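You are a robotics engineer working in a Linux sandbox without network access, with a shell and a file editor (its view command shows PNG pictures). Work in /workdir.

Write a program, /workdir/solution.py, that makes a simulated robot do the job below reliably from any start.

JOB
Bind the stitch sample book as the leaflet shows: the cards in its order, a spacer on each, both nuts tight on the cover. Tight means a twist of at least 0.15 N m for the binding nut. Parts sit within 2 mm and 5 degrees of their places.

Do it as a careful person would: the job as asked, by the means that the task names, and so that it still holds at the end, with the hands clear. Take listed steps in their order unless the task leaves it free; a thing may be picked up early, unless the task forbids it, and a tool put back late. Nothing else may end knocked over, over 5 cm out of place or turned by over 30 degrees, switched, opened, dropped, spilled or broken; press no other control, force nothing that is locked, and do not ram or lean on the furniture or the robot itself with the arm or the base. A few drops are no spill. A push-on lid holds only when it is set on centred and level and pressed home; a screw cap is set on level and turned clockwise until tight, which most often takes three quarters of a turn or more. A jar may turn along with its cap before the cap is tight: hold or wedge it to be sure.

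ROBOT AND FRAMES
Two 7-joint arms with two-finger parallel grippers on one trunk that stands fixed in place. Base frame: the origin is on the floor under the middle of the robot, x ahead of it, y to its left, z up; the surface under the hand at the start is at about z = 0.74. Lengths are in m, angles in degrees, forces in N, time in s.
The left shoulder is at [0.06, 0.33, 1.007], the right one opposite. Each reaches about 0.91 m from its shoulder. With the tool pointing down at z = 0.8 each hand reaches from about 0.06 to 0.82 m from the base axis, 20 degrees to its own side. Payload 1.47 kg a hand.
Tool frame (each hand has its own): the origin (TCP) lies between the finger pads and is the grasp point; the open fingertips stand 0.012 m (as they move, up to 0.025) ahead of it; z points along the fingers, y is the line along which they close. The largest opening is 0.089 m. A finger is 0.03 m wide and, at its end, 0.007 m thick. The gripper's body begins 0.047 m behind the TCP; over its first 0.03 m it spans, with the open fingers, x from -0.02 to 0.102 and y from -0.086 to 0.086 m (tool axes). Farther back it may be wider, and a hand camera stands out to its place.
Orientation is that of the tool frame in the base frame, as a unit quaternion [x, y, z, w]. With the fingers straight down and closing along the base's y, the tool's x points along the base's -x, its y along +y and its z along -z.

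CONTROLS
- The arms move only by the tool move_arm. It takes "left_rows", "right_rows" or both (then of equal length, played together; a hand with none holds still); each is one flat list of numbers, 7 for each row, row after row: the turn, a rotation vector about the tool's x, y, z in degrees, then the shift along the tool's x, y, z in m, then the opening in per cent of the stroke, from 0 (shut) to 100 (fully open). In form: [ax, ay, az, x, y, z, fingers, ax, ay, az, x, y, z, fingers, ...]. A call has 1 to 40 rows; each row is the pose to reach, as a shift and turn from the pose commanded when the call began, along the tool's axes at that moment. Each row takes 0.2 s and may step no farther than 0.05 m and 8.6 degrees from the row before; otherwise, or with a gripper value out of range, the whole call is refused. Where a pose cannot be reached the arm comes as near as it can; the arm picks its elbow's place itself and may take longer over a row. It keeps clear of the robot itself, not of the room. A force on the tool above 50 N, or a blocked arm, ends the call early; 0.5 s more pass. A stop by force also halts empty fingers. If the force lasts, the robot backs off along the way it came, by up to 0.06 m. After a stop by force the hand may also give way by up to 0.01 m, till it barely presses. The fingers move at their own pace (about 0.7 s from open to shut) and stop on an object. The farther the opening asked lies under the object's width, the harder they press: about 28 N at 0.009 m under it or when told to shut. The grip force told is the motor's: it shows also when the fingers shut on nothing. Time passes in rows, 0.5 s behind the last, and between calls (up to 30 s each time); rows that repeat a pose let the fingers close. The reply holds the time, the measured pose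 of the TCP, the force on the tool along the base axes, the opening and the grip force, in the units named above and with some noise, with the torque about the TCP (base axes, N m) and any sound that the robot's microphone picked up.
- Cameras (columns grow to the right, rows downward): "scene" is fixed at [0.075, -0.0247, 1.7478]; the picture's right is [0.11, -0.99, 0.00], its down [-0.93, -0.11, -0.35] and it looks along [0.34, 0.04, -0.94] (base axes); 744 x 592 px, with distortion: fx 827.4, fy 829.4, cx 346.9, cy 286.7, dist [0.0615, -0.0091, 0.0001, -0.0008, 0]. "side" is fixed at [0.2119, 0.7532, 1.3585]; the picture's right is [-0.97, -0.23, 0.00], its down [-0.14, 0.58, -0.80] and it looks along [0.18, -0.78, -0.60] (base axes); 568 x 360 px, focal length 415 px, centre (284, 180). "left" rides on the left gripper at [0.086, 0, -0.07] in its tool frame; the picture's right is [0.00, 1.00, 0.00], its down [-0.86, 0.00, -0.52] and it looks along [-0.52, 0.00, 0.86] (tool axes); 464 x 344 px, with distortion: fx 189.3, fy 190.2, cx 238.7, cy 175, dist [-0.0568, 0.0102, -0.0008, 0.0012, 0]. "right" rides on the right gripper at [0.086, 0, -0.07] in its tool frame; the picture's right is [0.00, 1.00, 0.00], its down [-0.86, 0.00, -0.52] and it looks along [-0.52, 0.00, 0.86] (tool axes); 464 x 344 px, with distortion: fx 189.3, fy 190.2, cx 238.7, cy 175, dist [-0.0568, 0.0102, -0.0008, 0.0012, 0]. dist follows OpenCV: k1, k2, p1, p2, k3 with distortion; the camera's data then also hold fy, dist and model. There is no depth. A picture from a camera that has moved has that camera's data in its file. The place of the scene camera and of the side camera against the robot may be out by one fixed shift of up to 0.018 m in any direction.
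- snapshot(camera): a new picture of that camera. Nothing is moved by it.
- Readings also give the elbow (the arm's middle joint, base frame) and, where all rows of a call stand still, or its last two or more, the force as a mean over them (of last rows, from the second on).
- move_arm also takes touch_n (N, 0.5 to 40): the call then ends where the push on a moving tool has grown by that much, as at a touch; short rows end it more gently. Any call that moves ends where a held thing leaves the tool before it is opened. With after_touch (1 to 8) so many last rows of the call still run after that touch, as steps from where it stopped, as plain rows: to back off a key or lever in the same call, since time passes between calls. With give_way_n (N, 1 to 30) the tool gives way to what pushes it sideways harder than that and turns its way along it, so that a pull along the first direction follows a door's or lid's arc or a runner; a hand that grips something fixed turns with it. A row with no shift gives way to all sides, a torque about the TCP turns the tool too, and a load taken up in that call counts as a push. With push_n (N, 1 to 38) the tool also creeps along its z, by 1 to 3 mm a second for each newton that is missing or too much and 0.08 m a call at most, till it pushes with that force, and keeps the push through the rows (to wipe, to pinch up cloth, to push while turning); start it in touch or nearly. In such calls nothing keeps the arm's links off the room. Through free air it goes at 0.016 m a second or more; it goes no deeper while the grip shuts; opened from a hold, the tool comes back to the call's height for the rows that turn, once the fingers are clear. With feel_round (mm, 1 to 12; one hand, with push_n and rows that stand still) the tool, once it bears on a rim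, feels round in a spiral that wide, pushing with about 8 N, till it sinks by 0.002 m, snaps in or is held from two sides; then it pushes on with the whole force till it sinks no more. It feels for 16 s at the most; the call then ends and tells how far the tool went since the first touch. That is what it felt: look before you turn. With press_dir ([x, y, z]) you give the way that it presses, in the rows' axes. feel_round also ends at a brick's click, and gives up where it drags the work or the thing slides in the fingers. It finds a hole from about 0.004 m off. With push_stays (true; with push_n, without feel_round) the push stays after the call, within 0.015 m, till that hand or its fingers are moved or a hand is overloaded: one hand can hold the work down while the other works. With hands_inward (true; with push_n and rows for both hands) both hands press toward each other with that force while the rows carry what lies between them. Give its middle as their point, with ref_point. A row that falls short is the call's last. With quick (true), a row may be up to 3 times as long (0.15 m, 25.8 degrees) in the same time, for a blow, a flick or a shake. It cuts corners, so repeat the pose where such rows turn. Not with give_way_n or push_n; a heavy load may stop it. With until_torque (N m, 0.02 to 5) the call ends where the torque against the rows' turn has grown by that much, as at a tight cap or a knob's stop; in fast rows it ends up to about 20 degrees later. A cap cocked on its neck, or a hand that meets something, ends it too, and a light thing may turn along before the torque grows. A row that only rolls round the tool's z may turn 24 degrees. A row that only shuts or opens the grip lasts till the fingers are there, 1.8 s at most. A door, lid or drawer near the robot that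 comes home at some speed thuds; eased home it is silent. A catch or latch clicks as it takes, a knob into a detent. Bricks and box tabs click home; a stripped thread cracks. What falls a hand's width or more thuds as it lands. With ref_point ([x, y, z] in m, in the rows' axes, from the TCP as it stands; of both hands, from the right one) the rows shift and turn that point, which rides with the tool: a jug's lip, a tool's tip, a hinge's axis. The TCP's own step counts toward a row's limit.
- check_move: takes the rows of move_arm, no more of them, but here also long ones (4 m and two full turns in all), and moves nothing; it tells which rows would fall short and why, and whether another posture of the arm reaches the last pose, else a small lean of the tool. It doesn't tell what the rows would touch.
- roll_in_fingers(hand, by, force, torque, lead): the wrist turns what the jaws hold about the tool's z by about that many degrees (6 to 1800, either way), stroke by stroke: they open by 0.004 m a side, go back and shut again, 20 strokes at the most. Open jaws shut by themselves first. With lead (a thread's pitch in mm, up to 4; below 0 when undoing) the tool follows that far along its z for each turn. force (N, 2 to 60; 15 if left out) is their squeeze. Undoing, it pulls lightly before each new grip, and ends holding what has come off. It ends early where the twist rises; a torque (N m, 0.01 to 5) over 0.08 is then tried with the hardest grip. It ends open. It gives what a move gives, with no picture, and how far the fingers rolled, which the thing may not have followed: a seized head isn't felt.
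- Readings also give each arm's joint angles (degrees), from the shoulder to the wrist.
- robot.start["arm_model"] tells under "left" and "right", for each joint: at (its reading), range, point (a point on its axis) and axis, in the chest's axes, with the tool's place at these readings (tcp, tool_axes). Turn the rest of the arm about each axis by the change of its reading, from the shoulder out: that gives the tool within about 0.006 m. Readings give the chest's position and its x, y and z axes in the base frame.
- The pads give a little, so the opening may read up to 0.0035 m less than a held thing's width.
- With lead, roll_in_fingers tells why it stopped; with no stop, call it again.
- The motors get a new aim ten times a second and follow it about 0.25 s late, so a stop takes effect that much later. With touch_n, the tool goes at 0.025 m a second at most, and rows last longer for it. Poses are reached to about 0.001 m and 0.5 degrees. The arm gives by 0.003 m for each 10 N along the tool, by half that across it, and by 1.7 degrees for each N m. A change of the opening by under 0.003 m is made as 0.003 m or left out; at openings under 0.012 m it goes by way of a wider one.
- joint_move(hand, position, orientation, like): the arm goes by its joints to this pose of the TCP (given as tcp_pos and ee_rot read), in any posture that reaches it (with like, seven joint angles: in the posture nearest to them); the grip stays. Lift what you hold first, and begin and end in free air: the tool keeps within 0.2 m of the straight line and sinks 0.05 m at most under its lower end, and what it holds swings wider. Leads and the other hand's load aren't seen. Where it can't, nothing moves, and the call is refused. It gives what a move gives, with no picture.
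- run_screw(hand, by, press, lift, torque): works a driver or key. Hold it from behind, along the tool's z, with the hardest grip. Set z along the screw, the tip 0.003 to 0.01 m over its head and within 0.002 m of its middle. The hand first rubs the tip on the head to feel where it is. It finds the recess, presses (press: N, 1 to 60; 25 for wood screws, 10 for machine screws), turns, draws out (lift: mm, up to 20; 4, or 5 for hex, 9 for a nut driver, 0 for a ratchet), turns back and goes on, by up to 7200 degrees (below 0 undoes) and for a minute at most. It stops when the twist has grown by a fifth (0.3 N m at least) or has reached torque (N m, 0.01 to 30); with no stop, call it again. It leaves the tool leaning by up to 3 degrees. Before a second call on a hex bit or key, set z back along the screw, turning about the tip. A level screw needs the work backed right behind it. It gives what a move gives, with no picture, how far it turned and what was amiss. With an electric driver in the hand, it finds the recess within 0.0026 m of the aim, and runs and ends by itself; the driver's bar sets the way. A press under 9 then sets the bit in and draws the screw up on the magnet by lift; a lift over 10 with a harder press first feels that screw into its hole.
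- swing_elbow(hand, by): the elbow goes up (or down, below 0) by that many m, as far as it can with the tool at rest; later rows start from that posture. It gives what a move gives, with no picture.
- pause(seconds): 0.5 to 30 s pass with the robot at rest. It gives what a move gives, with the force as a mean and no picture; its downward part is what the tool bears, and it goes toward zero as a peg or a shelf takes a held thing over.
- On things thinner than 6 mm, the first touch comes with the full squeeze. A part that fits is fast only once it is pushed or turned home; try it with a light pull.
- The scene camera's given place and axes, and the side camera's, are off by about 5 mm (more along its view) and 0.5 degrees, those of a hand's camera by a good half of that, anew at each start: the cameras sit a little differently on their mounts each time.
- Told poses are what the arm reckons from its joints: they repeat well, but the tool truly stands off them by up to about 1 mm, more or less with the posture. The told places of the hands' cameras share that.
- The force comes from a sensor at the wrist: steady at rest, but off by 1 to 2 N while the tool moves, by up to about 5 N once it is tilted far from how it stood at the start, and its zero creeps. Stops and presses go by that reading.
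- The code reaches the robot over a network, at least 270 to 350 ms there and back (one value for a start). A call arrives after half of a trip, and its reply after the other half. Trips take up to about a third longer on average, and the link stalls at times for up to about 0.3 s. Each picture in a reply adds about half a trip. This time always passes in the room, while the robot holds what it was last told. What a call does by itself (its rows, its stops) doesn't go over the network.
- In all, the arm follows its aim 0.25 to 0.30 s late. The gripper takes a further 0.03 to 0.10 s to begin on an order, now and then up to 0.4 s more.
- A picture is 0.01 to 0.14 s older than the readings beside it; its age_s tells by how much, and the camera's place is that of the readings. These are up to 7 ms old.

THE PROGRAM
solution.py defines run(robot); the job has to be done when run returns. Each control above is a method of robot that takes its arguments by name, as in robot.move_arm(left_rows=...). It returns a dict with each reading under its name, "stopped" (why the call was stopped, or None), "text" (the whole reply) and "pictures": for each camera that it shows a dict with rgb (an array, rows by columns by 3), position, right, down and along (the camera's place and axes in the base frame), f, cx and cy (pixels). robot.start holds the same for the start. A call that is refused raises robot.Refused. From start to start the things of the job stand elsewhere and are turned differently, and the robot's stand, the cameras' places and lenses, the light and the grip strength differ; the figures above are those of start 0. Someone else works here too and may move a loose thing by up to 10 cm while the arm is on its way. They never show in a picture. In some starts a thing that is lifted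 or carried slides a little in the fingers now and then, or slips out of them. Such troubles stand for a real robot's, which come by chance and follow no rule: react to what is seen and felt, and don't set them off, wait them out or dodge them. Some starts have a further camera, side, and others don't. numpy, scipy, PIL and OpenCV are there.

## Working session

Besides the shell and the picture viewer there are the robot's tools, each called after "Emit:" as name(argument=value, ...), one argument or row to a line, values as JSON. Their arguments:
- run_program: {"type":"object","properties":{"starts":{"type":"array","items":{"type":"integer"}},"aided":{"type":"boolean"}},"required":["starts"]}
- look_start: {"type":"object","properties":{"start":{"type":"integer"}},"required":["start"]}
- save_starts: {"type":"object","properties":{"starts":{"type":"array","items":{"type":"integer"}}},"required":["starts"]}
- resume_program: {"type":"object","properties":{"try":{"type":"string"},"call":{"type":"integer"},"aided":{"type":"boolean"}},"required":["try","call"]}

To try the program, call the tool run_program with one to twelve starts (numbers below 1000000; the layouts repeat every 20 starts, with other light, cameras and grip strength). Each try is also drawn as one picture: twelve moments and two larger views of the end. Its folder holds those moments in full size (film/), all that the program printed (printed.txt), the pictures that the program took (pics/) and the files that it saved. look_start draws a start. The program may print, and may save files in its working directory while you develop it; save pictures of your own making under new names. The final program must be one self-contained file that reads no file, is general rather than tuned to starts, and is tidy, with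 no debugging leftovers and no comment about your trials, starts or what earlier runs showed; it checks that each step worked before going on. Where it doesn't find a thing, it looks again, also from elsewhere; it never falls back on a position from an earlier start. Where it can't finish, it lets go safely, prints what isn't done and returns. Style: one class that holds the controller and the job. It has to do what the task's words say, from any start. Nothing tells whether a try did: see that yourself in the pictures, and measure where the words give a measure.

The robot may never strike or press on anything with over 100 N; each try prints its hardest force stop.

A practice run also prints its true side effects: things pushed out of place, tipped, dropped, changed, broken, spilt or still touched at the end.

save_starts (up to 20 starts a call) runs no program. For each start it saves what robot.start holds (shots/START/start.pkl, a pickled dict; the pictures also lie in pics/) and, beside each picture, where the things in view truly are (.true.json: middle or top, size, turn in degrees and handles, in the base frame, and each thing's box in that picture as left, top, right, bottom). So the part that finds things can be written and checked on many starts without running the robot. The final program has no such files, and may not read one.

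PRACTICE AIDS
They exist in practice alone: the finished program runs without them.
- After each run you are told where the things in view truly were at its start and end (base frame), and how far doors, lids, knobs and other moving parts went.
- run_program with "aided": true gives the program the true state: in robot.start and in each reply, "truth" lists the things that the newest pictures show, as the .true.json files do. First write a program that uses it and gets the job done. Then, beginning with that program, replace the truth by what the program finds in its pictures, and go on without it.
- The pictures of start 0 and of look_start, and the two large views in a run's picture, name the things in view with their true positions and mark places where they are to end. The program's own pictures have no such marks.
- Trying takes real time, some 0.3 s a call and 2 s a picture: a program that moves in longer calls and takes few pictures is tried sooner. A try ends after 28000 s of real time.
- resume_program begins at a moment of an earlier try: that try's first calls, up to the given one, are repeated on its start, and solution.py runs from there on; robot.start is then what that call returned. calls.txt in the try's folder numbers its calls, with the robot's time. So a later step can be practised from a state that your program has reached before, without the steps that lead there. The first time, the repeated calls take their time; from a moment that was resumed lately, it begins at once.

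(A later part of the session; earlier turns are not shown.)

```bash
cd /workdir; cat src/c_job.py | sed -n 1,420p
```

```text
# ---------------------------------------------------------------- ways to grip

DOWN = turn('x', 180)
JAW_ROOM = 0.007            # between each open finger and the part
PUSH = 0.06                 # how far the fingers go to push a part out of a corner
NUT_GRIP = shift(z=fingertip(NUT.width) - 0.007) @ DOWN     # the pose of a well held nut in the tool frame


def flat_grasps(part, depth):
    """Ways to take a flat part: by its long edges, or by its faces if it stands steeply.

    Each gives the tool's pose at full depth, how much of that depth it can spare, and a cost.
    One that is square to the part holds poorly unless it is deep: only a corner of the pads gets low enough.
    An awkward one is only good for laying the part down somewhere else.
    """
    shape, pose = part.shape, part.pose
    sine, cosine = np.abs(unit(pose[2, 1:3]))
    steep, width = sine > 0.77, shape.width * cosine + shape.height * sine
    edge = (shape.width * sine * (1 if steep else -1) + shape.height * cosine) / 2
    depth, least = (0.014, 0.006) if steep else (depth, 0.002)
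    for along, half, lean in itertools.product((0, 12, -12, 24, -24, 40, -40, 58, -58), (0, 180), (0, 6, -6, 10, -10, 14, -14)):
        place = carried(pose, (along * MM, 0, -shape.height / 2)) + (0, 0, edge)
        tool = shift(*place) @ turn('z', yaw_of(pose) + half) @ DOWN @ turn('y', lean)
        slant = abs(tool[:3, 2] @ pose[:3, 0])
        yield SimpleNamespace(
            pose=tool @ shift(z=depth - 0.0075 * slant - fingertip(width)), width=width,
            spare=depth - least + 0.004 * slant, square=slant < 0.08,
            awkward=abs(along) > 30 or slant > 0.3 or sine > (0.2 if shape is SPACER else 0.09),
            cost=0.008 * abs(along) + 0.02 * abs(lean) + 1.2 * slant)


def nut_grasps(part):
    """The same for a nut. One that lies tilted is taken by the ends of its level diameter."""
    axis, tilted = part.pose[:3, 2], tilt_of(part.pose) > 20
    heading = np.arctan2(axis[1], axis[0]) / DEG if tilted else 0
    yaws = (0, 15, -15, 180, 165, 195) if tilted else range(0, 360, 15)
    for yaw, lean, aside in itertools.product(yaws, (0, 12, -12, 24, -24), (0, 7, -7, 12, -12)):
        tool = shift(*(part.pose @ KNOB)[:3, 3]) @ turn('z', heading + yaw) @ DOWN @ turn('y', lean)
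        yield SimpleNamespace(
            pose=tool @ shift(aside * MM, 0, -(NUT_GRIP @ KNOB)[2, 3]), width=NUT.width, spare=0.003,
            square=False, awkward=bool(part.stray or lean or aside),
            cost=0.02 * abs(lean) + 0.08 * abs(aside) + 0.3 * (tilted and yaw % 180 != 0))


# ---------------------------------------------------------------- the controller and the job

HANDS = {'left': 1, 'right': -1}
ATTEMPTS = 16
EASY_POSTURE = (40, 30, -15, 90, 10, 65)    # the first six joints with the elbow up and the shoulder unwound
GRIPPER_HULL = np.vstack([box((-0.02,), (-0.086, 0.086), (-0.047,)), box((0.11,), (-0.03, 0.03), (-0.047, -0.11)),
                          box((-0.05,), (-0.05, 0.05), (-0.11,))])
LEAFLET_FOOT = box(steps(0.21, 0.003), np.arange(0, 0.06, 0.004), (0,))


def cheapest(options):
    return min(options, key=lambda option: option.cost, default=None)


class Binder:
    """Finds the parts, stacks them on the posts and tightens the nuts, with whichever hand is nearer."""

    def __init__(self, robot):
        self.robot, self.readings = robot, robot.start
        self.arms = {hand: self.describe_arm(hand) for hand in HANDS}
        self.hand = None        # the hand that is out at work
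        self.held = None        # the part that it holds, with its pose in the tool frame
        self.book = shift(z=TABLE_GUESS + TABLE_DEPTH)
        self.leaflet = None
        self.fixtures = JIG.top  # points on what is fixed to the board, in the book's frame
        self.loose = []         # the parts last seen lying about
        self.misses = []        # in the present step: the tool's poses at grips that failed,
        self.pushes = []        # those from which it pushed a part,
        self.phantoms = []      # and sightings that a close look did not bear out
        self.layers = 0         # how many parts are on the posts
        self.fastened = []      # the hand that tightened each nut, and its pose then in the book's frame
        self.to_do = (['finding the back cover', 'reading the leaflet']
                      + [f'{shape.name} {layer // 2 + 1}' for layer, shape in enumerate(LAYERS[:-1])]
                      + ['the front cover', 'the first nut', 'the second nut', 'trying the first nut again'])

    def describe_arm(self, hand):
        model, start = self.readings['arm_model'][hand], self.readings
        points, axis = np.array(model['point']), np.array(model['tool_axes'][2])
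        wrist = points[5] - model['tcp']
        tool = self.measured(hand)
        return SimpleNamespace(
            shoulder=points[1] @ np.array(start['chest axes']) + start['chest position'],
            span=np.linalg.norm(points[3] - points[1]) + np.linalg.norm(points[5] - points[3]),
            behind=wrist @ axis, aside=np.linalg.norm(np.cross(wrist, axis)),
            sense=np.sign(axis @ model['axis'][6]), aim=tool, gap=start[hand + '_finger_gap'],
            camera=inverse(tool) @ make_view(start['pictures'][hand]).camera, mount=np.eye(4),
            offset=np.eye(4), book=None)

    # ------------------------------------------------------------ what an arm can do

    @property
    def arm(self):
        return self.arms[self.hand]

    def reading(self, name):
        return self.readings[f'{self.hand}_{name}']

    def measured(self, hand):
        return frame(Rotation.from_quat(self.readings[hand + '_ee_rot']).as_matrix(), self.readings[hand + '_tcp_pos'])

    def reaches(self, hand, pose):
        arm = self.arms[hand]
        flange = carried(pose, (0, 0, arm.behind)) - arm.shoulder
        sideways = np.linalg.norm(np.cross(flange, pose[:3, 2]))
        return np.hypot(flange @ pose[:3, 2], sideways - arm.aside) < arm.span - 0.014

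    def within_reach(self, hand, pose):
        """The pose drawn level toward the shoulder until the arm reaches it."""
        toward = (self.arms[hand].shoulder - pose[:3, 3]) * (1, 1, 0)
        options = (shift(*toward * share) @ pose for share in np.arange(0, 0.6, 0.01))
        return next((option for option in options if self.reaches(hand, option)), pose)

    def wrist(self, hand):
        """The last joint's angle, counted clockwise as seen from above."""
        return self.arms[hand].sense * self.readings[hand + '_joint angles'][6]

    def wrist_plan(self, hand, start, wrist, goal):
        """The turn about the vertical between two poses that suits the last joint, and about where it ends."""
        arm = self.arms[hand]
        before, after = (np.arctan2(*(pose[:3, 3] - arm.shoulder)[1::-1]) / DEG for pose in (start, goal))
        short = wrapped(yaw_of(goal) - yaw_of(start))
        ends = {way: wrist + wrapped(after - before) - way for way in (short, short - 360, short + 360)}
        way = short if abs(ends[short]) < 175 else min(ends, key=lambda option: abs(ends[option]))
        return way, ends[way]

    def wrist_at(self, hand, pose):
        return self.wrist_plan(hand, self.arms[hand].aim, self.wrist(hand), pose)[1]

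    def clears_leaflet(self, pose):
        if self.leaflet is None:
            return True
        x, y, z = carried(inverse(self.leaflet) @ pose, GRIPPER_HULL).T
        return not ((np.abs(x) < 0.235) & (y < 0.33) & (z < 0.012) & (z > -0.2)).any()

    def feasible(self, hand, pose):
        return (self.reaches(hand, pose) and self.reaches(hand, shift(z=0.07) @ pose)
                and abs(self.wrist_at(hand, pose)) < 160 and self.clears_leaflet(pose))

    def viewpoint(self, pose):
        """The pose drawn back as far as the arm's reach and the leaflet demand."""
        pose = self.within_reach(self.hand, pose)
        while not self.clears_leaflet(pose):
            pose = shift(x=-0.01) @ pose
        return pose

    def easy_yaw(self, hand):
        """With this yaw the camera points to the middle, and the wrist has room to both sides."""
        return -90 * HANDS[hand]

    def wound_up(self):
        """Whether the shoulder has swung over to its other side, where the arm errs differently."""
        first, second, third = np.abs(self.reading('joint angles')[:3])
        return second > 15 and max(first, third) > 85

    def hands(self):
        """Both hands, the one at work first."""
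        return sorted(HANDS, key=lambda hand: hand != self.hand)

    # ------------------------------------------------------------ moving

    def play(self, rows, **options):
        """Plays rows of shift (m) and turn (rad) from the commanded pose, and keeps track of that pose."""
        arm, rows = self.arm, np.array(rows)
        opening = np.full((len(rows), 1), min(100.0, 100 * arm.gap / STROKE))
        flat = np.hstack([rows[:, 3:] / DEG, rows[:, :3], opening]).ravel().tolist()
        self.readings = self.robot.move_arm(**{self.hand + '_rows': flat}, **options)
        actual, aim = self.measured(self.hand), arm.aim @ twist(rows[-1])
        if self.readings['stopped']:
            ends = np.vstack([np.zeros(6), rows, 2 * rows[-1] - (rows[-2] if len(rows) > 1 else 0)])
            path = [arm.aim @ twist(first + share * (second - first))
                    for first, second in zip(ends, ends[1:]) for share in np.arange(0, 1, 0.1)]
            aim = min(path, key=lambda pose: np.linalg.norm(untwist(inverse(pose) @ actual) * np.repeat([1, 0.1], 3)))
        error = untwist(inverse(aim) @ actual)
        astray = np.linalg.norm(error[:3]) > 0.006 or np.linalg.norm(error[3:]) > 2.5 * DEG
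        arm.aim = aim @ twist(error * (1 if astray else 0 if options else 0.2))
        note('play', self, len(rows), error, options, astray)  # DEV
        return not self.readings['stopped'] and not astray

    def move(self, *goals, step=0.04, **options):
        """Moves through the poses, and tells whether it got there."""
        path, wrist = [self.arm.aim], self.wrist(self.hand)
        for goal in goals:
            start = path[-1]
            way, wrist = self.wrist_plan(self.hand, start, wrist, goal)
            lean = untwist(inverse(start) @ turn('z', -way) @ goal) * np.repeat([0, 1], 3)
            length = goal[:3, 3] - start[:3, 3]
            count = max(1, np.linalg.norm(length) / step, (abs(way) + np.linalg.norm(lean) / DEG) / 8)
            for share in np.linspace(0, 1, int(np.ceil(count)) + 1)[1:]:
                rotation = turn('z', way * share) @ start @ twist(lean * share)
                path.append(frame(rotation[:3, :3], start[:3, 3] + length * share))
        path = path[1:] + path[-1:] * (0 if options else 2)
        while path:
            rows = [untwist(inverse(self.arm.aim) @ pose) for pose in path[:40]]
            rows = list(itertools.takewhile(lambda row: np.linalg.norm(row[3:]) < 170 * DEG, rows))
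            if not self.play(rows, **options):
                return False
            path = path[len(rows):]
        return True

    def fly(self, goal):
        """Goes to a pose by way of a height that clears the posts."""
        start = self.arm.aim
        height = max(self.travel_height(), min(start[2, 3], goal[2, 3]))
        if self.held:
            lowest = body(self.held.shape, goal @ self.held.grip)[:, 2].min()
            height = max(height, goal[2, 3] + self.book[2, 3] + POST_HEIGHT + 0.012 - lowest)
        return self.move(*(at_height(pose, height) for pose in (start, goal) if pose[2, 3] < height - 0.002), goal)

    def travel(self, goal):
        """Flies to a pose. If the arm falls short or winds up on the way, it sets out anew from an easy posture."""
        if self.fly(goal) and not self.wound_up():
            return True
        if self.held and not self.holds():
            return False
        middle = [0.5, HANDS[self.hand] * 0.12, TABLE_GUESS + 0.2]
        if self.fly(frame(self.arm.aim[:3, :3], middle)):
            with contextlib.suppress(self.robot.Refused):
                self.readings = self.robot.joint_move(
                    hand=self.hand, position=middle, orientation=Rotation.from_matrix(goal[:3, :3]).as_quat().tolist(),
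                    like=[*EASY_POSTURE, float(self.arm.sense * self.wrist_at(self.hand, goal))])
                self.arm.aim = self.measured(self.hand)
                note('UNWOUND', self.reading('joint angles'), self.readings['stopped'])  # DEV
        return self.fly(goal)

    def travel_height(self):
        return self.book[2, 3] + POST_HEIGHT + 0.046

    def rise(self):
        if self.arm.aim[2, 3] < self.travel_height():
            self.move(at_height(self.arm.aim, self.travel_height()), step=0.015)

    def lower(self, goal, force, step=0.002):
        """Goes gently to a pose, stops at a touch, and tells how much height is left."""
        self.move(goal, step=step, touch_n=force)
        return self.measured(self.hand)[2, 3] - goal[2, 3]

    def roll(self, degrees, sink=0.0, rate=24.0, **options):
        """Sets the fingers, then turns the tool about its own axis while it goes ahead by sink."""
        shares = np.linspace(0, 1, int(np.ceil(abs(degrees) / rate)) + 1)
        return self.play([(0, 0, sink * share, 0, 0, degrees * DEG * share) for share in shares], **options)

    def fingers(self, gap):
        self.arm.gap = gap
        self.play(np.zeros((2, 6)))

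    def holds(self):
        gap = self.reading('finger_gap')
        return gap > 0.0006 and abs(gap - self.held.gap) < 0.0028 and self.reading('grip_force') > 3

    def touch(self, spots, force, yaws=(0, 90, 180, 270), reach=0.004):
        """Brings shut fingers down on the first of some spots on the book that suits an arm, and up to reach past it.
        Gives how far over the spot they met something."""
        for hand, spot in itertools.product(self.hands(), spots):
            tools = [shift(*spot) @ turn('z', yaw) @ DOWN @ shift(z=-fingertip(0)) for yaw in yaws]
            tools = [tool for tool in tools if self.feasible(hand, self.book @ tool)]
            if tools:
                self.use(hand)
                self.arm.gap = 0
                tool = min((self.book @ tool for tool in tools), key=lambda tool: -tool[:3, 0] @ self.arm.aim[:3, 0])
                if self.travel(at_height(tool, max(self.travel_height(), tool[2, 3] + 0.012))):
                    self.lower(shift(z=0.004) @ tool, force, 0.005)
                    return self.lower(shift(z=-reach) @ tool, force) - reach
        raise RuntimeError('the book is out of reach')

    def gauge(self, spot, force, references):
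        """Touches a spot on the book. If it seems off, a touch on a known height first takes out the arm's own error."""
        high = self.touch([spot], force)
        if 0.001 < abs(high) < 0.0045:
            error = self.touch(references, 2.5, (0, 180))
            note('REFERENCE', high * 1e3, error * 1e3)  # DEV
            if abs(error) < 0.0035:
                self.book = self.arm.book = shift(z=error) @ self.book
            high = self.touch([spot], force)
        return high

    def park(self):
        goal = shift(0.32, HANDS[self.hand] * 0.39, TABLE_GUESS + 0.27) @ turn('z', self.easy_yaw(self.hand)) @ DOWN
        if not self.fly(goal):
            self.travel(goal)

    def use(self, hand):
        """Makes this the hand at work, with the other one out of its way."""
        if hand != self.hand:
            self.hand = next(other for other in HANDS if other != hand)
            self.park()
            self.hand = hand
            if self.arm.book is not None:
                self.book = self.arm.book

    # ------------------------------------------------------------ looking

    def view_of(self, camera, picture):
        view = make_view(picture)
        if camera not in HANDS:
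            return view
        arm = self.arms[camera]
        view.tool, view.reading = arm.offset @ view.camera @ inverse(arm.camera), self.measured(camera)
        view.camera = view.tool @ arm.camera @ arm.mount
        return without(view, *gripper_bodies(view.tool, self.readings[camera + '_finger_gap']))

    def look(self, camera=None):
        camera = camera or self.hand
        return self.view_of(camera, self.robot.snapshot(camera=camera)['pictures'][camera])

    def look_from(self, pose):
        self.travel(self.viewpoint(pose))
        return self.look()

    def uncluttered(self, view):
        """The view without the nuts on the posts and the leaflet, whose drawings look much like the parts."""
        margin = 0.001 + 0.022 * np.linalg.norm(view.camera[:3, 3] - self.book[:3, 3])
        hidden = [body(NUT, self.nut_seat(post), margin) for post in range(len(self.fastened))]
        if self.leaflet is not None:
            hidden.append(carried(self.leaflet, box(steps(0.215, 0.043), np.linspace(0.006, 0.31, 9), (0,))))
        return without(view, *hidden)

    def overlook(self, hand, x, y, height):
        """A picture with the hand's camera high over a place."""
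        self.use(hand)
        self.arm.gap = STROKE
        tool = turn('z', self.easy_yaw(hand)) @ DOWN @ turn('y', 12)
        return self.look_from(shift(x, y, self.book[2, 3] + height) @ tool @ shift(x=-0.02))

    def outlooks(self):
        """Pictures of the work place, each from somewhere else."""
        x, y = self.book[:2, 3] if self.book[0, 3] else (0.5, 0.0)
        hands = self.hands()
        yield self.look('scene')
        for hand in hands:
            yield self.overlook(hand, x - 0.06, y + HANDS[hand] * 0.17, 0.2)
        self.park()
        yield self.look('scene')
        for hand, (ahead, aside) in itertools.product(hands[::-1], ((0.03, 0.0), (-0.18, 0.05), (-0.16, 0.28), (0.03, 0.28))):
            yield self.overlook(hand, x + ahead, np.clip(y + HANDS[hand] * aside, -0.45, 0.45), 0.15)

    # ------------------------------------------------------------ keeping track of the parts

    def seat(self, layer):
        return self.book @ shift(y=CARD.spine - LAYERS[layer].spine, z=(layer + 1) * CARD.height)

    def nut_seat(self, post):
        return self.seat(len(LAYERS) - 1) @ shift(POSTS[post], COVER.spine, NUT.height)

    def stack(self, layers):
        """The corners of the back cover with so many parts on it."""
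        return body(CARD, self.book @ shift(z=layers * CARD.height), 0.001, layers * CARD.height)

    def floor(self, points):
        """The height of the board, or of the table beside it, under each point."""
        places = carried(inverse(self.book), points)[:, :2]
        on_board = ((places > BOARD[0]) & (places < BOARD[1])).all(1)
        return self.book[2, 3] - np.where(on_board, BOARD_DEPTH, TABLE_DEPTH)

    def obstacles(self, near, radius, but=None):
        """Points on top of all that stands within a radius of a pose."""
        things = [(self.book, self.fixtures), (self.leaflet, LEAFLET_FOOT)]
        things += [(self.seat(layer), LAYERS[layer].top) for layer in range(self.layers)[-2:]]
        things += [(self.nut_seat(post), NUT.top) for post in range(len(self.fastened))]
        things += [(part.pose, part.shape.top) for part in self.loose if part is not but]
        points = np.vstack([carried(*thing) for thing in things])
        return points[np.linalg.norm(points[:, :2] - near[:2, 3], axis=1) < radius]

    def settle(self, part, slack):
        """Calls a part a stray unless it lies as parts are laid out. That, or the floor under it, tells its height."""
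        shape, level = part.shape, levelled(part.pose)
        floor = self.floor(carried(level, 1.1 * NUT_RIM[:, :3]) if shape is NUT else body(shape, level))
        lying = floor.max() + shape.height
        if shape is NUT:
            neat, height = np.ptp(floor) == 0 and part.pose[2, 2] > 0, lying
        else:
            square = abs((yaw_of(level) - yaw_of(self.book) + 45) % 90 - 45) < 4
            neat, height = square and apart(level, self.book) > 0.11, self.book[2, 3] + REST_HEIGHT
        part.stray = not (neat and tilt_of(part.pose) < 3 and abs(level[2, 3] - height) < slack)
        if not part.stray:
            part.pose = at_height(level, height)
        elif shape is not NUT and tilt_of(part.pose) < 6 and level[2, 3] < lying + 0.0018 and part.pose[2, 2] > 0:
            part.pose = at_height(level, np.clip(level[2, 3], floor.min() + shape.height, lying) if np.ptp(floor) else lying)

    def sight_nuts(self, views, place, radius, count):
        """The nuts round a place: those that lie low, where the book may hide part of them, and those on the book."""
        rises, x, y, z = range(-9, 19, 3) if len(views) > 1 else (0,), *self.book[:3, 3]
        fits = find_nuts([without(view, self.stack(self.layers)) for view in views], (*place, z + 0.006), radius, count, rises)
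        if self.layers == len(LAYERS):
            high = find_nuts(views, (x, y, z + STACK_HEIGHT + 0.009), 0.08, 2, rises)
            fits += [found for found in high if found.pose[2, 3] > z + STACK_HEIGHT]
        return distinct(fits, lambda *poses: apart(*poses) < 0.02)

    def survey(self, views, shape, near=None, tilted=False, slack=0.015):
        """Notes the loose parts of a shape that some views show near a pose, or anywhere, and gives them."""
        views = [self.uncluttered(view) for view in views]
        place, radius, count = ((0.5, 0.0), 0.5, 14) if near is None else (near[:2, 3], 0.13, 6)
        centre = (*place, self.book[2, 3] + 0.008)
        if shape is NUT:
            fits = self.sight_nuts(views, place, radius, count // 2 + 1)
        else:
            fits = find_flat(views, shape, centre, radius, count, tilted)
        if shape is SPACER and tilted and near is None:
            fits += [found for found in find_standing(without(views[0], self.stack(self.layers)), centre, radius)
                     if not any(self.same(part, found) for part in fits + self.loose)]
        note('survey', shape.name, len(views), [(round(f.support, 2), untwist(f.pose), round(tilt_of(f.pose))) for f in fits])  # DEV
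        for found in fits:
            self.settle(found, slack)
            self.loose = [part for part in self.loose if not self.same(part, found)]
        self.loose += fits
        return fits

    def suits(self, part, shape, colour):
        return part.shape is shape and (colour is None or np.linalg.norm(part.tint - colour) < 0.2)

    def same(self, first, second):
        """Whether two sightings are of one part."""
        if not self.suits(first, second.shape, second.tint):
            return False
        if first.shape is SPACER:
```

```bash
cd /workdir; cat src/c_job.py | sed -n 420,760p
```

```text
        if first.shape is SPACER:
            return in_line(first.pose, second.pose, 0.026, 12)
        return first.shape is not NUT or apart(first.pose, second.pose) < 0.026

    def forget(self, part):
        self.loose = [other for other in self.loose if other is not part]

    def known(self, shape, colour=None):
        return [part for part in self.loose if self.suits(part, shape, colour)]

    def doubts(self, part):
        return sum(other.shape is part.shape and apart(other.pose, part.pose) < 0.02 for other in self.phantoms)

    def seek(self, shape, colour, count):
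        """The known loose parts of a kind; looks round until there are enough of them or no place is left."""
        def short():
            return sum(not self.doubts(part) for part in self.known(shape, colour)) < count

        for number, view in enumerate(self.outlooks() if short() else ()):
            self.survey([view], shape)
            if number > 2 and shape is not NUT and short():
                self.survey([view], shape, tilted=True)
            if not short():
                break
        if not self.known(shape, colour):
            raise RuntimeError(f'a {shape.name} is nowhere to be seen')
        return self.known(shape, colour)

    # ------------------------------------------------------------ getting ready

    def find_book(self, views):
        for view in itertools.chain(views, self.outlooks()):
            found = best(find_flat([view], BACK, (0.5, 0.0, self.book[2, 3]), 0.45, 14))
            if found and found.support > 0.7:
                self.book = levelled(slid(view, found.pose, self.book[2, 3]))
                return
        raise RuntimeError('the back cover is nowhere to be seen')

    def nearer_hand(self, pose):
        return min(HANDS, key=lambda hand: np.linalg.norm(self.arms[hand].shoulder - pose[:3, 3]))

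    def leaflet_views(self, views):
        """Pictures of the leaflet from in front of it, by either hand and from more than one distance."""
        foot = shift(*self.book[:3, 3] + (0.14, 0, -TABLE_DEPTH)) @ turn('z', -90)
        for view in views:
            found = find_leaflet(view, foot)
            if found.support > 0.75:
                self.leaflet = found.pose
                break
        hands = sorted(HANDS, key=lambda hand: hand != self.nearer_hand(foot))
        for distance, hand in itertools.product((0.27, 0.34), hands):
            self.use(hand)
            sheet = foot @ LEAFLET_SLOPE if self.leaflet is None else self.leaflet
            camera = sheet @ shift(-0.03 * HANDS[hand], 0.27) @ turn('x', 8) @ shift(z=distance) @ turn('y', 180)
            self.arm.gap = STROKE
            self.travel(self.within_reach(hand, camera @ inverse(self.arm.camera)))
            view = self.look()
            found = find_leaflet(view, foot)
            note('leaflet', found.support, untwist(inverse(sheet) @ found.pose))  # DEV
            if found.support > 0.55:
                self.leaflet = found.pose
                yield view

    def read_leaflet(self, views):
        """The cards' tints in the leaflet's order."""
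        for view in self.leaflet_views(views):
            for earlier, shape in itertools.product(views, (CARD, COVER, SPACER)):
                self.survey([earlier], shape)
            cards = self.seek(CARD, None, SAMPLES)
            if len(cards) < SAMPLES:
                raise RuntimeError('a card is nowhere to be seen')
            order = read_order(view, self.leaflet, np.array([card.tint for card in cards]))
            if order is not None:
                return order
        raise RuntimeError('the leaflet could not be read')

    def book_views(self, hand):
        """Three pictures of the back cover with the hand turned three ways, and its pose by each of them."""
        for lift in (0, 0.02, 0.04):
            views, poses = [], []
            for yaw, height in ((0, 0.09), (self.easy_yaw(hand), 0.12), (-165 * HANDS[hand], 0.09)):
                self.travel(self.within_reach(hand, shift(*self.book[:3, 3]) @ shift(z=height + lift) @ turn('z', yaw) @ DOWN))
                view = self.look()
                found = best(find_flat([self.uncluttered(view)], BACK, self.book[:3, 3], 0.12, 5))
                if not found:
                    break
                reverse = found.pose[:3, 0] @ self.book[:3, 0] < 0
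                self.book = at_height(levelled(found.pose), self.book[2, 3]) @ turn('z', 180 * reverse)
                views.append(view)
                poses.append(found.pose @ turn('z', 180 * reverse))
            else:
                return views, poses
        raise RuntimeError('the back cover does not show from close by')

    def align(self, views):
        """Finds the fixed shift between the arm's readings and its camera's told places, and moves the views by it."""
        slopes = np.vstack([np.hstack([view.tool[:3, :3], np.eye(3)[:, :2]]) for view in views])
        misses = np.concatenate([(view.reading - view.tool)[:3, 3] for view in views])
        in_tool, level = np.split(np.linalg.lstsq(slopes, misses, rcond=None)[0], [3])
        note('aligned', in_tool * 1e3, level * 1e3)  # DEV
        self.arm.camera, self.arm.offset = shift(*-in_tool) @ self.arm.camera, shift(*level)
        for view in views:
            view.camera = self.arm.offset @ view.camera

    def calibrate(self, hand):
        """Finds where the book stands for this hand, and how its camera sits, by three looks and a touch."""
        self.use(hand)
        self.arm.gap = 0.05
        views, poses = self.book_views(hand)
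        side = turn('z', 0 if posts_side(views, poses) > 0 else 180)
        self.align(views)
        rough = fit(views, BACK, self.book, (5, 5, 3, 0, 0, 1), (4, 0.4), (2, 2, 1.2, 0.8), poses)
        self.book = self.arm.book = rough.pose @ side
        height = self.touch([(x, -0.01, 0) for x in (0, 0.06, -0.06)], 2.5, (90, 270), 0.009)
        self.rise()
        self.use(hand)
        if abs(height) > 0.007:
            raise RuntimeError('the back cover was not felt where it was seen')
        exact = fit(views, BACK, shift(z=height) @ rough.pose, (3, 3, 0, 0, 0, 1), (4, 0.4), (2, 2, 1.2, 0.8), poses)
        note('calibrated', hand, rough.support, untwist(rough.pose), exact.support, untwist(exact.pose), untwist(exact.mount))  # DEV
        if exact.support < 0.6:
            raise RuntimeError('the back cover could not be measured')
        self.arm.mount = exact.mount
        self.book = self.arm.book = exact.pose @ side

    # ------------------------------------------------------------ choosing a part and a grip

    def headroom(self, obstacles, tool, width, room=JAW_ROOM):
        """How much deeper the fingers could go, standing open by some room round a width and shutting on it."""
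        x, y, z = carried(inverse(tool), obstacles).T
        outside = np.abs(y) - width / 2 - room
        setback = np.interp(outside, (0.0085, 0.009, 0.016, 0.03), (0, 0.018, 0.03, 0.06))
        near = (np.abs(x) < 0.017) & (outside > -room - 0.001) & (outside < 0.05)
        span = width / 2 + room + 0.007
        tips = carried(tool, box((-0.015, 0.015), (-span, span), (fingertip(width),)))
        return min((z + setback - fingertip(width))[near].min(initial=1), (tips[:, 2] - self.floor(tips)).min())

    def seats(self):
        """The poses in which the next flat part may lie on the posts."""
        seat = self.seat(self.layers)
        return [seat, seat @ turn('z', 180)] if LAYERS[self.layers] is SPACER else [seat]

    def over_post(self, hand):
        """The tool's pose that grips the next nut on its seat."""
        return shift(*self.nut_seat(len(self.fastened))[:3, 3]) @ turn('z', self.easy_yaw(hand)) @ inverse(NUT_GRIP)

    def placeable(self, hand, shape, grip):
        """Whether a hand can bring a part to its place, given the part's pose in the tool frame."""
        if shape is NUT:
            return self.feasible(hand, self.over_post(hand))
        return any(self.feasible(hand, seat @ inverse(grip)) for seat in self.seats())

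    def plan(self, part):
        """The best hand and grip for a part. Strays come cheap, most of all near the book, and covered parts dear."""
        shape, obstacles = part.shape, self.obstacles(part.pose, 0.15, part)
        x, y, z = carried(inverse(part.pose), obstacles).T
        covered = ((np.abs(x) < shape.length / 2) & (np.abs(y) < shape.width / 2) & (z > 0.002)).any()
        urgency = part.stray * (15 if apart(part.pose, self.book) < 0.09 else 2) - 3 * covered - 8 * self.doubts(part)
        grasps = nut_grasps(part) if shape is NUT else flat_grasps(part, 0.006 if self.layers < len(LAYERS) - 2 else 0.0045)
        chosen = SimpleNamespace(cost=np.inf)
        for grasp in sorted(grasps, key=lambda grasp: grasp.cost):
            if grasp.cost - urgency > chosen.cost:
                break
            lack = max(0.0, 0.0004 - self.headroom(obstacles, grasp.pose, grasp.width))
            pose, shallow, blocked = grasp.pose @ shift(z=-min(lack, grasp.spare)), lack > 0.0005, lack > grasp.spare
            risk = 100 * lack + 3 * blocked + 0.4 * (shallow and grasp.square) + sum(
                0.3 * (apart(pose, miss) < 0.08) + 0.4 * (apart(pose, miss) < 0.008 and askew(pose, miss) < 9)
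                for miss in self.misses)
            for hand in HANDS:
                feasible = self.feasible(hand, pose)
                awkward = grasp.awkward or not self.placeable(hand, shape, inverse(pose) @ part.pose)
                cost = (grasp.cost + risk + awkward + 20 * (not feasible) - urgency
                        + np.linalg.norm(pose[:3, 3] - self.arms[hand].shoulder) + 0.1 * (hand != self.hand)
                        + abs(wrapped(yaw_of(pose) - self.easy_yaw(hand))) / 900)
                chosen = cheapest([chosen, SimpleNamespace(
                    part=part, hand=hand, pose=pose, width=grasp.width, cost=cost, awkward=awkward, feasible=feasible,
                    shallow=shallow, blocked=blocked)])
        return chosen

    def glance(self, plan):
        """Looks at a flat part from close above, and gives it if it lies on its rests there."""
        part = plan.part
        self.arm.gap = part.shape.width + 0.02
        fits = self.survey([self.look_from(at_height(plan.pose, self.travel_height()))], part.shape, part.pose, slack=0.0023)
        return [found for found in fits if not found.stray and apart(found.pose, part.pose) < 0.03]

    def study(self, plan):
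        """Looks at a part from three sides, and gives those of its shape that lie near enough to be seen well."""
        part, shape = plan.part, plan.part.shape
        self.arm.gap = STROKE
        if shape is NUT:
            height, yaw, places = 0.1, self.easy_yaw(self.hand), ((-36, 0), (-71, -45), (-71, 45))
        else:
            height, yaw, places = 0.125, yaw_of(plan.pose), ((20, 0), (-30, -60), (-30, 60))
        if shape is NUT and apart(part.pose, self.book) < 0.11:
            height += 0.025
        hover = shift(*part.pose[:2, 3], self.book[2, 3] + height) @ turn('z', yaw) @ DOWN
        views = [self.look_from(hover @ shift(x * MM, y * MM)) for x, y in places]
        for other in (CARD, COVER, SPACER, NUT):
            if other is not shape and self.known(other):
                self.survey(views[:1], other, part.pose)
        fits = self.survey(views, shape, part.pose, True, 0.004 if shape is NUT else 0.002)
        return [found for found in fits if apart(found.pose, part.pose) < (0.05 if shape is NUT else 0.12)]

    def inspect(self, plan):
        """Gives the parts that a close look at a planned grip shows well enough to grip them."""
        part = plan.part
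        self.forget(part)
        fits = [] if part.shape is NUT or part.stray else self.glance(plan)
        fits = fits or self.study(plan)
        self.phantoms = [seen for seen in [*self.phantoms, part] if not any(
            self.suits(found, seen.shape, seen.tint) and apart(found.pose, seen.pose) < 0.04 for found in fits)]
        return fits

    def locate(self, shape, colour, count):
        """Chooses a part of a kind and looks at it. Gives the plan to take it, or None if that needs another look."""
        if self.readings['clock'] > PATIENCE:
            raise RuntimeError('the job was taking too long')
        plan = cheapest(map(self.plan, self.seek(shape, colour, count)))
        self.use(plan.hand)
        fresh, plans = self.inspect(plan), []
        for part in fresh:
            if not part.stray:
                self.fixtures = np.vstack([self.fixtures, *(carried(inverse(self.book) @ part.pose, rest) for rest in shape.rests)])
        for plan in map(self.plan, self.known(shape, colour)):
            plan.ready = plan.hand == self.hand and any(plan.part is part for part in fresh)
            plan.cost -= 0.25 * plan.ready
            plans.append(plan)
        plan = cheapest(plans)
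        note('plan', plan and (plan.hand, plan.ready, plan.part.stray, plan.cost, 'A' * bool(plan.awkward) + 'S' * bool(plan.shallow) + 'B' * bool(plan.blocked) + '!' * (not plan.feasible), untwist(inverse(plan.part.pose) @ plan.pose @ DOWN)))  # DEV
        if plan and not plan.feasible and plan.ready:
            raise RuntimeError(f'a {shape.name} lies out of reach')
        return plan if plan and plan.ready else None

    # ------------------------------------------------------------ picking up and putting down

    def reach_round(self, plan):
        """Brings the open fingers down round a part; where it lies low, they feel for what it lies on."""
        self.arm.gap = plan.width + 2 * JAW_ROOM
        top = body(plan.part.shape, plan.part.pose)[:, 2].max()
        if not self.travel(at_height(plan.pose, max(self.travel_height(), top + 0.04))):
            return False
        if not plan.shallow:
            return self.lower(plan.pose, 4, 0.005) < 0.0025
        advance = fingertip(plan.width) - fingertip(self.arm.gap)
        self.lower(shift(z=0.003) @ plan.pose, 4, 0.005)
        left = self.lower(shift(z=-advance - 0.003) @ plan.pose, 3)
        return left < 0.0048 and self.move(shift(z=left - 0.0033 if left > 0.0008 else 0) @ plan.pose)

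    def lanes(self, part):
        """Ways to push a flat part along its length with shut fingers: where they set out, their way, and a cost."""
        shape, obstacles, yaw = part.shape, self.obstacles(part.pose, 0.22, part), yaw_of(part.pose)
        for sense, across, half in itertools.product((1, -1), steps(shape.width / 2, shape.width / 4), (0, 180)):
            way = carried(turn('z', yaw), (sense * PUSH, 0, 0))
            behind = carried(part.pose, (-sense * shape.length / 2, across, 0)) - 0.02 * unit(way)
            tool = shift(*behind) @ turn('z', yaw + half) @ DOWN @ shift(z=-fingertip(0))
            depth = min(0.005, *(self.headroom(obstacles, shift(*way * share) @ tool, 0, 0) for share in np.linspace(0, 1, 4)))
            x, y, z = carried(inverse(part.pose @ shift(sense * (shape.length + PUSH) / 2)), obstacles).T
            hits = (np.abs(x) < PUSH / 2) & (np.abs(y) < shape.width / 2) & (z > 0.001 - shape.height)
            crowd = (np.abs(x - sense * 0.01) < 0.018) & (np.abs(y) < shape.width / 2 + 0.016) & (z > -shape.height)
            tried = sum(apart(tool, earlier) < 0.03 for earlier in self.pushes)
            cost = (400 * max(0.0, 0.003 - depth) + 2 * (depth < 0.001) + hits.any() + crowd.any() + crowd.sum() / 500
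                    + 5 * abs(across) + 0.6 * tried + abs(self.wrist_at(self.hand, tool)) / 1500
                    + 20 * (not all(self.feasible(self.hand, pose) for pose in (tool, shift(*way) @ tool))))
            yield SimpleNamespace(pose=tool @ shift(z=max(depth, 0.001)), way=way, cost=cost)

    def push(self, part):
        """Pushes a flat part along its length until its far end lies free."""
        lane = cheapest(self.lanes(part))
        note('push', lane.way * 1e3, lane.cost, untwist(inverse(part.pose) @ lane.pose @ shift(z=fingertip(0)) @ DOWN))  # DEV
        self.pushes.append(lane.pose)
        self.arm.gap = 0
        if self.travel(at_height(lane.pose, max(self.travel_height(), lane.pose[2, 3] + 0.03))):
            self.lower(shift(z=0.006) @ lane.pose, 3, 0.005)
            left = self.lower(shift(z=-0.002) @ lane.pose, 2.5)
            start = shift(z=left - 0.0013) @ lane.pose
            if left < 0.005 and self.move(start):
                self.move(shift(*lane.way) @ start, step=0.005, touch_n=3)
                part.pose = shift(*self.arm.aim[:2, 3] - start[:2, 3]) @ part.pose

    def grip(self, plan):
        """Shuts the fingers on a part; tells whether it sits in them fit to go to its place."""
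        part = plan.part
        self.fingers(max(0.0, plan.width - (0.012 if plan.shallow else 0.007)))
        if plan.awkward and self.reading('grip_force') < 3:
            self.fingers(0)
        self.forget(part)
        self.held = SimpleNamespace(shape=part.shape, tint=part.tint, grip=inverse(self.measured(self.hand)) @ part.pose,
                                    gap=self.reading('finger_gap') if plan.awkward else plan.width - 0.001)
        if plan.awkward or part.shape is not NUT:
            return not plan.awkward
        x, _, z = self.held.grip[:3, 3]
        self.held.hole = shift(x, 0, z) @ DOWN
        well = self.nut_slip(self.look()) < 0.0025
        self.held.grip = shift(x, self.held.hole[1, 3], z) @ DOWN
        return well

    def take(self, plan):
        """Grips a part and lifts it; tells whether it is held fit to go to its place.
        A flat one is pushed along instead if it is hemmed in, or has been missed twice."""
        misses = sum(apart(plan.pose, miss) < 0.07 for miss in self.misses)
        if plan.part.shape is not NUT and (misses < 5 if plan.blocked else misses % 3 == 2):
            self.push(plan.part)
        elif self.reach_round(plan):
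            well = self.grip(plan)
            if self.holds():
                self.rise()
            if not self.holds():
                self.misses.append(plan.pose)
            elif well:
                return True
            self.put_aside()
            return False
        plan.part.stray = True
        self.misses.append(plan.pose)
        self.rise()
        return False

    def let_go(self):
        """Opens the fingers, and notes where the part should be."""
        held, self.held = self.held, None
        self.loose.append(SimpleNamespace(shape=held.shape, tint=held.tint, pose=self.arm.aim @ held.grip, stray=True))
        self.fingers(held.shape.width + 2 * JAW_ROOM)

    def free_place(self):
        """A tool pose that stands the held part on a clear patch of the board, leaning so that it falls the right way up.
        A hand that can bring the part to its place has to reach that patch."""
        shape, grip, obstacles, options = self.held.shape, self.held.grip, self.obstacles(self.book, 0.5), []
        if shape is NUT:
            lean = turn('y', np.clip(np.arcsin(grip[0, 2]) / DEG, -24, 24))
        else:
            lean = turn('x', np.copysign(25, -grip[1, 2]) if self.held.gap < 0.006 else 0)
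        takers = [(hand, way) for hand in HANDS for way in (DOWN, turn('z', 180) @ DOWN) if self.placeable(hand, shape, way)]
        for x, y, yaw in itertools.product(steps(0.2, 0.02), np.arange(-0.16, 0.05, 0.04), range(0, 360, 90)):
            spot = self.book @ shift(x, y, -BOARD_DEPTH) @ turn('z', yaw)
            corners = body(shape, spot @ DOWN @ lean @ grip)
            tool = shift(*spot[:3, 3] - (*corners.mean(0)[:2], corners[:, 2].min())) @ spot @ DOWN @ lean
            along, across, _ = np.abs(carried(inverse(spot), obstacles)).T
            crowd = ((along < shape.length / 2 + 0.014) & (across < shape.width / 2 + 0.022)).sum()
            cost = (min(crowd, 1) + crowd / 500 + 500 * np.ptp(self.floor(body(shape, spot, 0.005)))
                    + 20 * (not self.feasible(self.hand, tool)) + apart(tool, self.arm.aim) + apart(tool, self.book)
```

```bash
cd /workdir; cat src/c_job.py | sed -n 760,1090p
```

```text
                    + 20 * (not self.feasible(self.hand, tool)) + apart(tool, self.arm.aim) + apart(tool, self.book)
                    + abs(self.wrist_at(self.hand, tool)) / 1500
                    + 3 * (not any(self.feasible(hand, shift(z=0.06) @ spot @ way) for hand, way in takers)))
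            options.append(SimpleNamespace(pose=tool, cost=cost))
        return cheapest(options).pose

    def put_aside(self):
        """Lays the part down clear of the others if it is still in the fingers; else notes where it was lost."""
        if self.holds():
            self.rise()
            goal = self.free_place()
            note('aside', untwist(inverse(self.book) @ goal @ self.held.grip))  # DEV
            if self.travel(at_height(goal, max(self.travel_height(), goal[2, 3] + 0.03))):
                self.lower(shift(z=-0.008) @ goal, 3, 0.004)
        self.let_go()
        self.rise()

    # ------------------------------------------------------------ stacking

    def see_held(self, view):
        """Measures how the held flat part sits in the fingers, and gives its pose, or None if it is gone."""
        shape, pose = self.held.shape, view.tool @ self.held.grip
        slack = (2, 1, 1, 0.5 if shape is SPACER else 1.5, 2, 1)
        found = fit([view], shape, pose, slack, reaches=(2, 1.5, 1, 0.8))
        if found.support < 0.8:
            guesses = likeliest([view], shape, variations(pose, x=steps(30, 2), z=steps(4, 2), pitch=steps(30, 2)), 4)
            other = best(fit([view], shape, guess, slack, reaches=(2, 1.5, 1, 0.8)) for guess in guesses)
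            found = other if other.support > found.support + 0.08 else found
        note('held', shape.name, round(found.support, 2), untwist(inverse(pose) @ found.pose), untwist(found.pose))  # DEV
        if found.support < 0.45 or not self.holds():
            return None
        self.held.grip = inverse(view.tool) @ found.pose
        return found.pose

    def tool_for(self, part_pose):
        return part_pose @ inverse(self.held.grip)

    def sight_book(self, view):
        """The book's pose by the corners of its jig, seen past the held part. If the board has moved, that is noted."""
        view = without(view, body(self.held.shape, view.tool @ self.held.grip, 0.001), self.stack(self.layers + 1))
        for reach, yaws in ((4.5, (0,)), (12, steps(3, 1))):
            guesses = variations(self.book, steps(reach, 1.5), steps(reach, 1.5), steps(4, 1), yaw=yaws)
            found = best(fit([view], JIG, guess, (2, 2, 2, 0, 0, reach / 30), reaches=(1.5, 1.2, 0.8))
                         for guess in (self.book, *likeliest([view], JIG, guesses)))
            if found.support > 0.6:
                break
        note('jig', round(found.support, 2), untwist(inverse(self.book) @ found.pose))  # DEV
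        if found.support > 0.6 and apart(found.pose, self.book) > 0.0012:
            moved = at_height(found.pose, self.book[2, 3]) @ inverse(self.book)
            for arm in self.arms.values():
                arm.book = moved @ arm.book
            self.book = self.arm.book
        return fit([view], JIG, self.book, (0.3, 0.3, 0, 0, 0, 0.05), reaches=(2, 1.2, 0.8)).pose

    def thread_on(self):
        """Brings the held part down the posts and lets it go; tells whether it got there."""
        shape = self.held.shape
        on_book = inverse(self.book) @ min(self.seats(), key=lambda seat: (
            not self.feasible(self.hand, self.tool_for(seat)), abs(self.wrist_at(self.hand, self.tool_for(seat)))))
        clear = POST_HEIGHT + shape.height - on_book[2, 3]
        hover = shift(0, -0.012, clear + 0.016) @ on_book
        if shape is not SPACER:     # a wide part comes in over the book's end, not across the posts
            end = np.clip(carried(inverse(self.book), self.arm.aim[:3, 3])[0], -0.17, 0.17)
            self.travel(self.viewpoint(self.tool_for(self.book @ shift(x=end) @ hover)))
        for dx, dy in ((0, 0), (0, 0), (0, 1.2), (0, -1.2), (1.2, 0), (-1.2, 0)):
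            if not self.holds():
                break
            view = self.look_from(self.tool_for(self.book @ hover))
            if self.see_held(view) is None or tilt_of(self.held.grip) > 22:
                break
            seat = self.sight_book(view) @ shift(dx * MM, dy * MM) @ on_book
            self.move(*(self.tool_for(shift(z=clear + gap) @ seat) for gap in (0.014, 0.005)), step=0.005)
            if self.holds() and self.descend(shift(z=clear - 0.0055) @ seat, 0.0015):
                pose = self.see_held(self.look())
                if pose is not None and tilt_of(pose) < 3 and pose[2, 3] < seat[2, 3] + clear - 0.003 and apart(pose, seat) < 0.003:
                    self.descend(shift(z=self.standoff(seat)) @ seat, 0.002)
                    self.let_go()
                    self.rise()
                    return True
            self.rise()
        self.put_aside()
        return False

    def descend(self, part_pose, tolerance):
        """Lowers the held part to a pose; a rub on the posts may take a second, firmer go."""
        goal = shift(z=part_pose[2, 3] - (self.arm.aim @ self.held.grip)[2, 3]) @ self.arm.aim
        return any(self.holds() and self.lower(goal, force) < tolerance for force in (3, 4, 6))

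    def standoff(self, seat):
        """How far over its seat the held part is when the fingertips meet what lies there."""
        shape = self.held.shape
        tips = carried(self.tool_for(seat), box((-0.015, 0.015), (0,), (fingertip(shape.width),)))
        return max(0.0, seat[2, 3] - (0 if shape is SPACER else shape.height) - tips[:, 2].min()) + 0.0003

    def on_posts(self, part):
        seat = self.seat(self.layers) @ shift(y=LAYERS[self.layers].spine - part.shape.spine)
        return apart(seat, part.pose) < 0.005 and askew(seat, part.pose) < 20

    def press_home(self):
        """Presses on the newest part beside the posts, rubbing it about if it hangs; tells whether it sits at its height."""
        for x in (0,) if self.layers < len(LAYERS) - 2 else (0.028, -0.028):
            top = (self.layers + 1) * CARD.height
            high = self.gauge((x, CARD.spine + 0.004, top), 4, [(post, CARD.spine + 0.0035, POST_HEIGHT) for post in POSTS])
            for _ in range(3):
                note('pressed', self.layers, x, high * 1e3)  # DEV
                if high < 0.001:
                    break
                bearing = shift(z=-0.0012) @ self.arm.aim
                self.move(*(shift(dx * MM, dy * MM) @ bearing for dx, dy in ((1, 1), (-1, 1), (-1, -1), (1, -1), (0, 0))), step=0.001)
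                high = self.lower(at_height(bearing, self.book[2, 3] + top + fingertip(0) - 0.004), 5) - 0.004
            self.rise()
            if abs(high) > 0.0014:
                return False
        return True

    def lay(self, colour):
        """Puts the next flat part on the posts."""
        shape = LAYERS[self.layers]
        count = SAMPLES - self.layers // 2 if shape is SPACER else 1
        for _ in range(ATTEMPTS):
            plan = self.locate(shape, colour, count)
            if plan and (self.on_posts(plan.part) and self.press_home()
                         or self.take(plan) and self.thread_on() and self.press_home()):
                self.loose = [part for part in self.loose if not self.on_posts(part)]
                self.layers += 1
                return
        raise RuntimeError(f'a {shape.name} would not go onto the posts')

    # ------------------------------------------------------------ the nuts

    def nut_slip(self, view):
        """How far the held nut's hole is from where it was last known to be in the fingers."""
        before = view.tool @ self.held.hole
        found = find_hole(view, before) if self.holds() else None
        note('nut', found is not None and untwist(inverse(before) @ found))  # DEV
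        if found is None:
            return np.inf
        self.held.hole = inverse(view.tool) @ found
        return apart(before, found)

    def weigh(self):
        """The downward force on the tool at rest."""
        self.readings = self.robot.pause(seconds=1)
        note('weight', self.reading('wrist_force'))  # DEV
        return -self.reading('wrist_force')[2]

    def enters(self, goal):
        """Tries the held nut on a post's tip, beside its hole and then with it; tells whether it came to bear on the thread.
        One that doesn't seem to may have caught all the same: then a light pull feels the book's weight."""
        beside = goal @ shift(y=0.0042)
        self.move(at_height(beside, self.arm.aim[2, 3]))
        self.move(shift(z=0.006) @ beside, step=0.005)
        tip = self.lower(shift(z=-0.005) @ beside, 3, 0.0012) - 0.005
        note('on tip', tip * 1e3)  # DEV
        above = shift(z=tip + 0.0015)
        if tip < -0.004 or not self.move(above @ beside, above @ goal):
            return False
        free = self.weigh()
        for depth, force in ((PILOT + 0.001, 3), (PILOT + 0.0025, 5)):
            sunk = depth - self.lower(shift(z=tip - depth) @ goal, force, 0.0012)
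            if not self.holds():
                return False
            if sunk > 0.0015 and (self.readings['stopped'] or self.weigh() < free - 1.5):
                return True
        caught = self.move(above @ goal) and self.weigh() > free + 0.7
        if caught:
            self.lower(shift(z=tip - PILOT - 0.001) @ goal, 4, 0.0012)
        return caught

    def set_nut(self):
        """Sets the held nut on the next post's tip and lets it go. Gives the tool's pose round it on its seat, or None."""
        for dx, dy in ((0, 0), (0, 0), (-1.2, 0), (1.2, 0), (0, 1), (0, -1)):
            tool = self.over_post(self.hand)
            view = self.look_from(at_height(tool @ shift(x=-self.arm.camera[0, 3]), self.travel_height() + 0.008))
            if self.nut_slip(view) > 0.0005:
                break
            guess = at_height(shift(*tool[:3, 3]), self.book[2, 3] + POST_HEIGHT)
            tip = find_post(view, guess)
            note('post', tip is not None and untwist(inverse(guess) @ tip))  # DEV
            if tip is None:
                tip = self.sight_book(view) @ shift(POSTS[len(self.fastened)], COVER.spine, POST_HEIGHT)
            bottom = (tool @ self.held.grip @ shift(z=-NUT.height))[:3, 3]
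            if self.enters(shift(*tip[:3, 3] - bottom) @ tool @ shift(dx * MM, dy * MM)):
                self.let_go()
                tool = shift(*tip[:2, 3] - tool[:2, 3]) @ tool
                self.move(shift(z=POST_HEIGHT - PILOT - STACK_HEIGHT) @ tool)
                return tool
            self.rise()
        self.put_aside()
        return None

    def stroke(self, degrees, squeeze, sink=0.0, **options):
        """Winds the open hand back, grips the nut and turns it (clockwise above zero); tells whether a twist stopped it."""
        self.arm.gap, way = NUT.width + 0.012, np.sign(degrees)
        self.roll(way * min(168 - abs(degrees) - way * self.wrist(self.hand), -1.0))
        self.arm.gap = NUT.width - squeeze
        self.roll(degrees, sink + PITCH * degrees / 360, **options)
        note('stroke', self.wrist(self.hand), self.readings['stopped'])  # DEV
        return 'torque' in (self.readings['stopped'] or '')

    def has_nut(self):
        return abs(self.reading('finger_gap') - NUT.width) < 0.0038

    def tighten(self):
        """Turns the nut slowly with a firm grip; tells whether the twist came up to the mark."""
        return any(self.stroke(110, 0.012, rate=3, until_torque=TIGHT) for _ in range(4))

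    def leave_nut(self):
        self.fingers(NUT.width + 0.016)
        self.rise()

    def regrip(self, tool):
        """Brings the open fingers round a nut that is on its post."""
        self.arm.gap = NUT.width + 0.016
        self.travel(shift(z=0.014) @ tool)
        return self.lower(tool, 4, 0.004) < 0.002

    def screw_down(self, tool):
        """Runs the nut between the open fingers down and tightens it; tells whether it is tight on the cover.
        One that jams high up, or spins freely on the cover, is taken off again."""
        hand, tight = self.hand, False
        for count in range(int((self.arm.aim[2, 3] - tool[2, 3] + 0.004) / PITCH)):
            tight = self.stroke(336, 0.006, 0.0008 * (count == 0), until_torque=0.1) and self.tighten()
            if tight or not self.has_nut():
                break
        there = self.has_nut()
        self.leave_nut()
        if not there:
            return False
        nut = inverse(self.book) @ tool @ NUT_GRIP
        high = self.gauge((*nut[:2, 3], STACK_HEIGHT + NUT.height), 3, [(0, COVER.spine, STACK_HEIGHT)])
        self.rise()
        note('nut height', high * 1e3, tight)  # DEV
        if tight and abs(high) < 0.0014:
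            self.fastened.append((hand, inverse(self.book) @ tool))
            return True
        if tight and high > 0 or abs(high) < 0.0014:
            self.unscrew(shift(z=high) @ tool, (POST_HEIGHT - STACK_HEIGHT - PILOT - high) * tight)
        return False

    def unscrew(self, tool, length):
        """Undoes a nut that has this length of thread in it, and puts it aside."""
        self.loose = [part for part in self.loose if apart(part.pose, tool) > 0.01]
        stuck = not self.regrip(tool)
        for _ in range(int(max(0.0, length) / PITCH * 1.2) + 2):
            stuck = stuck or self.stroke(-336, 0.012, until_torque=0.8)
        if stuck:
            raise RuntimeError('a nut is stuck on its post')
        self.held = SimpleNamespace(shape=NUT, tint=None, grip=NUT_GRIP, gap=NUT.width - 0.001)
        self.put_aside()

    def start_nut(self, plan):
        """Gets a nut onto the next post, unless it is there, and the open fingers round it. Gives what set_nut gives."""
        seat = self.nut_seat(len(self.fastened))
        high = plan.part.pose[2, 3] - seat[2, 3]
        if apart(plan.part.pose, seat) > 0.005 or high < -0.004:
            return self.set_nut() if self.take(plan) else None
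        tool = shift(*plan.part.pose[:2, 3] - seat[:2, 3]) @ self.over_post(self.hand)
        if self.regrip(shift(z=np.clip(high, 0, POST_HEIGHT - PILOT - STACK_HEIGHT)) @ tool):
            return tool
        self.rise()
        return None

    def fasten(self):
        """Puts a nut on the next post and tightens it."""
        for _ in range(ATTEMPTS):
            plan = self.locate(NUT, None, len(POSTS) - len(self.fastened))
            tool = self.start_nut(plan) if plan else None
            if tool is not None and self.screw_down(tool):
                self.loose = [part for part in self.loose if apart(part.pose, tool) > 0.01]
                return
        raise RuntimeError('a nut would not go down its post')

    def retighten(self):
        """Tries the first nut again, now that the second has drawn the stack together."""
        hand, tool = self.fastened[0]
        self.use(hand)
        if not (self.regrip(self.book @ tool) and self.tighten()):
            raise RuntimeError('the first nut did not come tight again')
        self.leave_nut()

    # ------------------------------------------------------------ the job

    def tick_off(self):
        self.to_do.pop(0)
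        self.misses, self.pushes, self.phantoms = [], [], []

    def bind(self):
        views = [self.view_of(camera, self.readings['pictures'][camera]) for camera in ('scene', *HANDS)]
        self.find_book(views)
        self.tick_off()
        order = self.read_leaflet(views)
        self.tick_off()
        note('order', np.round(order, 2).tolist())  # DEV
        for hand in self.hands():
            self.calibrate(hand)
        for view in views:
            self.survey([view], NUT)
        self.order = order  # DEV
        stage('ready', self)  # DEV
        for layer, shape in enumerate(LAYERS):
            self.lay(order[layer // 2] if shape is CARD else None)
            self.tick_off()
        stage('stacked', self)  # DEV
        for step in (self.fasten, self.fasten, self.retighten):
            step()
            self.tick_off()

    def clear_away(self):
        """Leaves nothing in the hand, and takes it out of the way."""
        if self.held:
            self.put_aside()
        if self.hand:
            self.fingers(min(STROKE, self.reading('finger_gap') + 0.012))
            self.rise()
            self.park()

    def run(self):
        try:
            self.bind()
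        except (RuntimeError, self.robot.Refused) as trouble:
            print(f'Stopped because {trouble}. Not done: {", ".join(self.to_do)}.')
        else:
            print('The book is bound and both nuts are tight.')
        self.clear_away()


def run(robot):
    Binder(robot).run()
```

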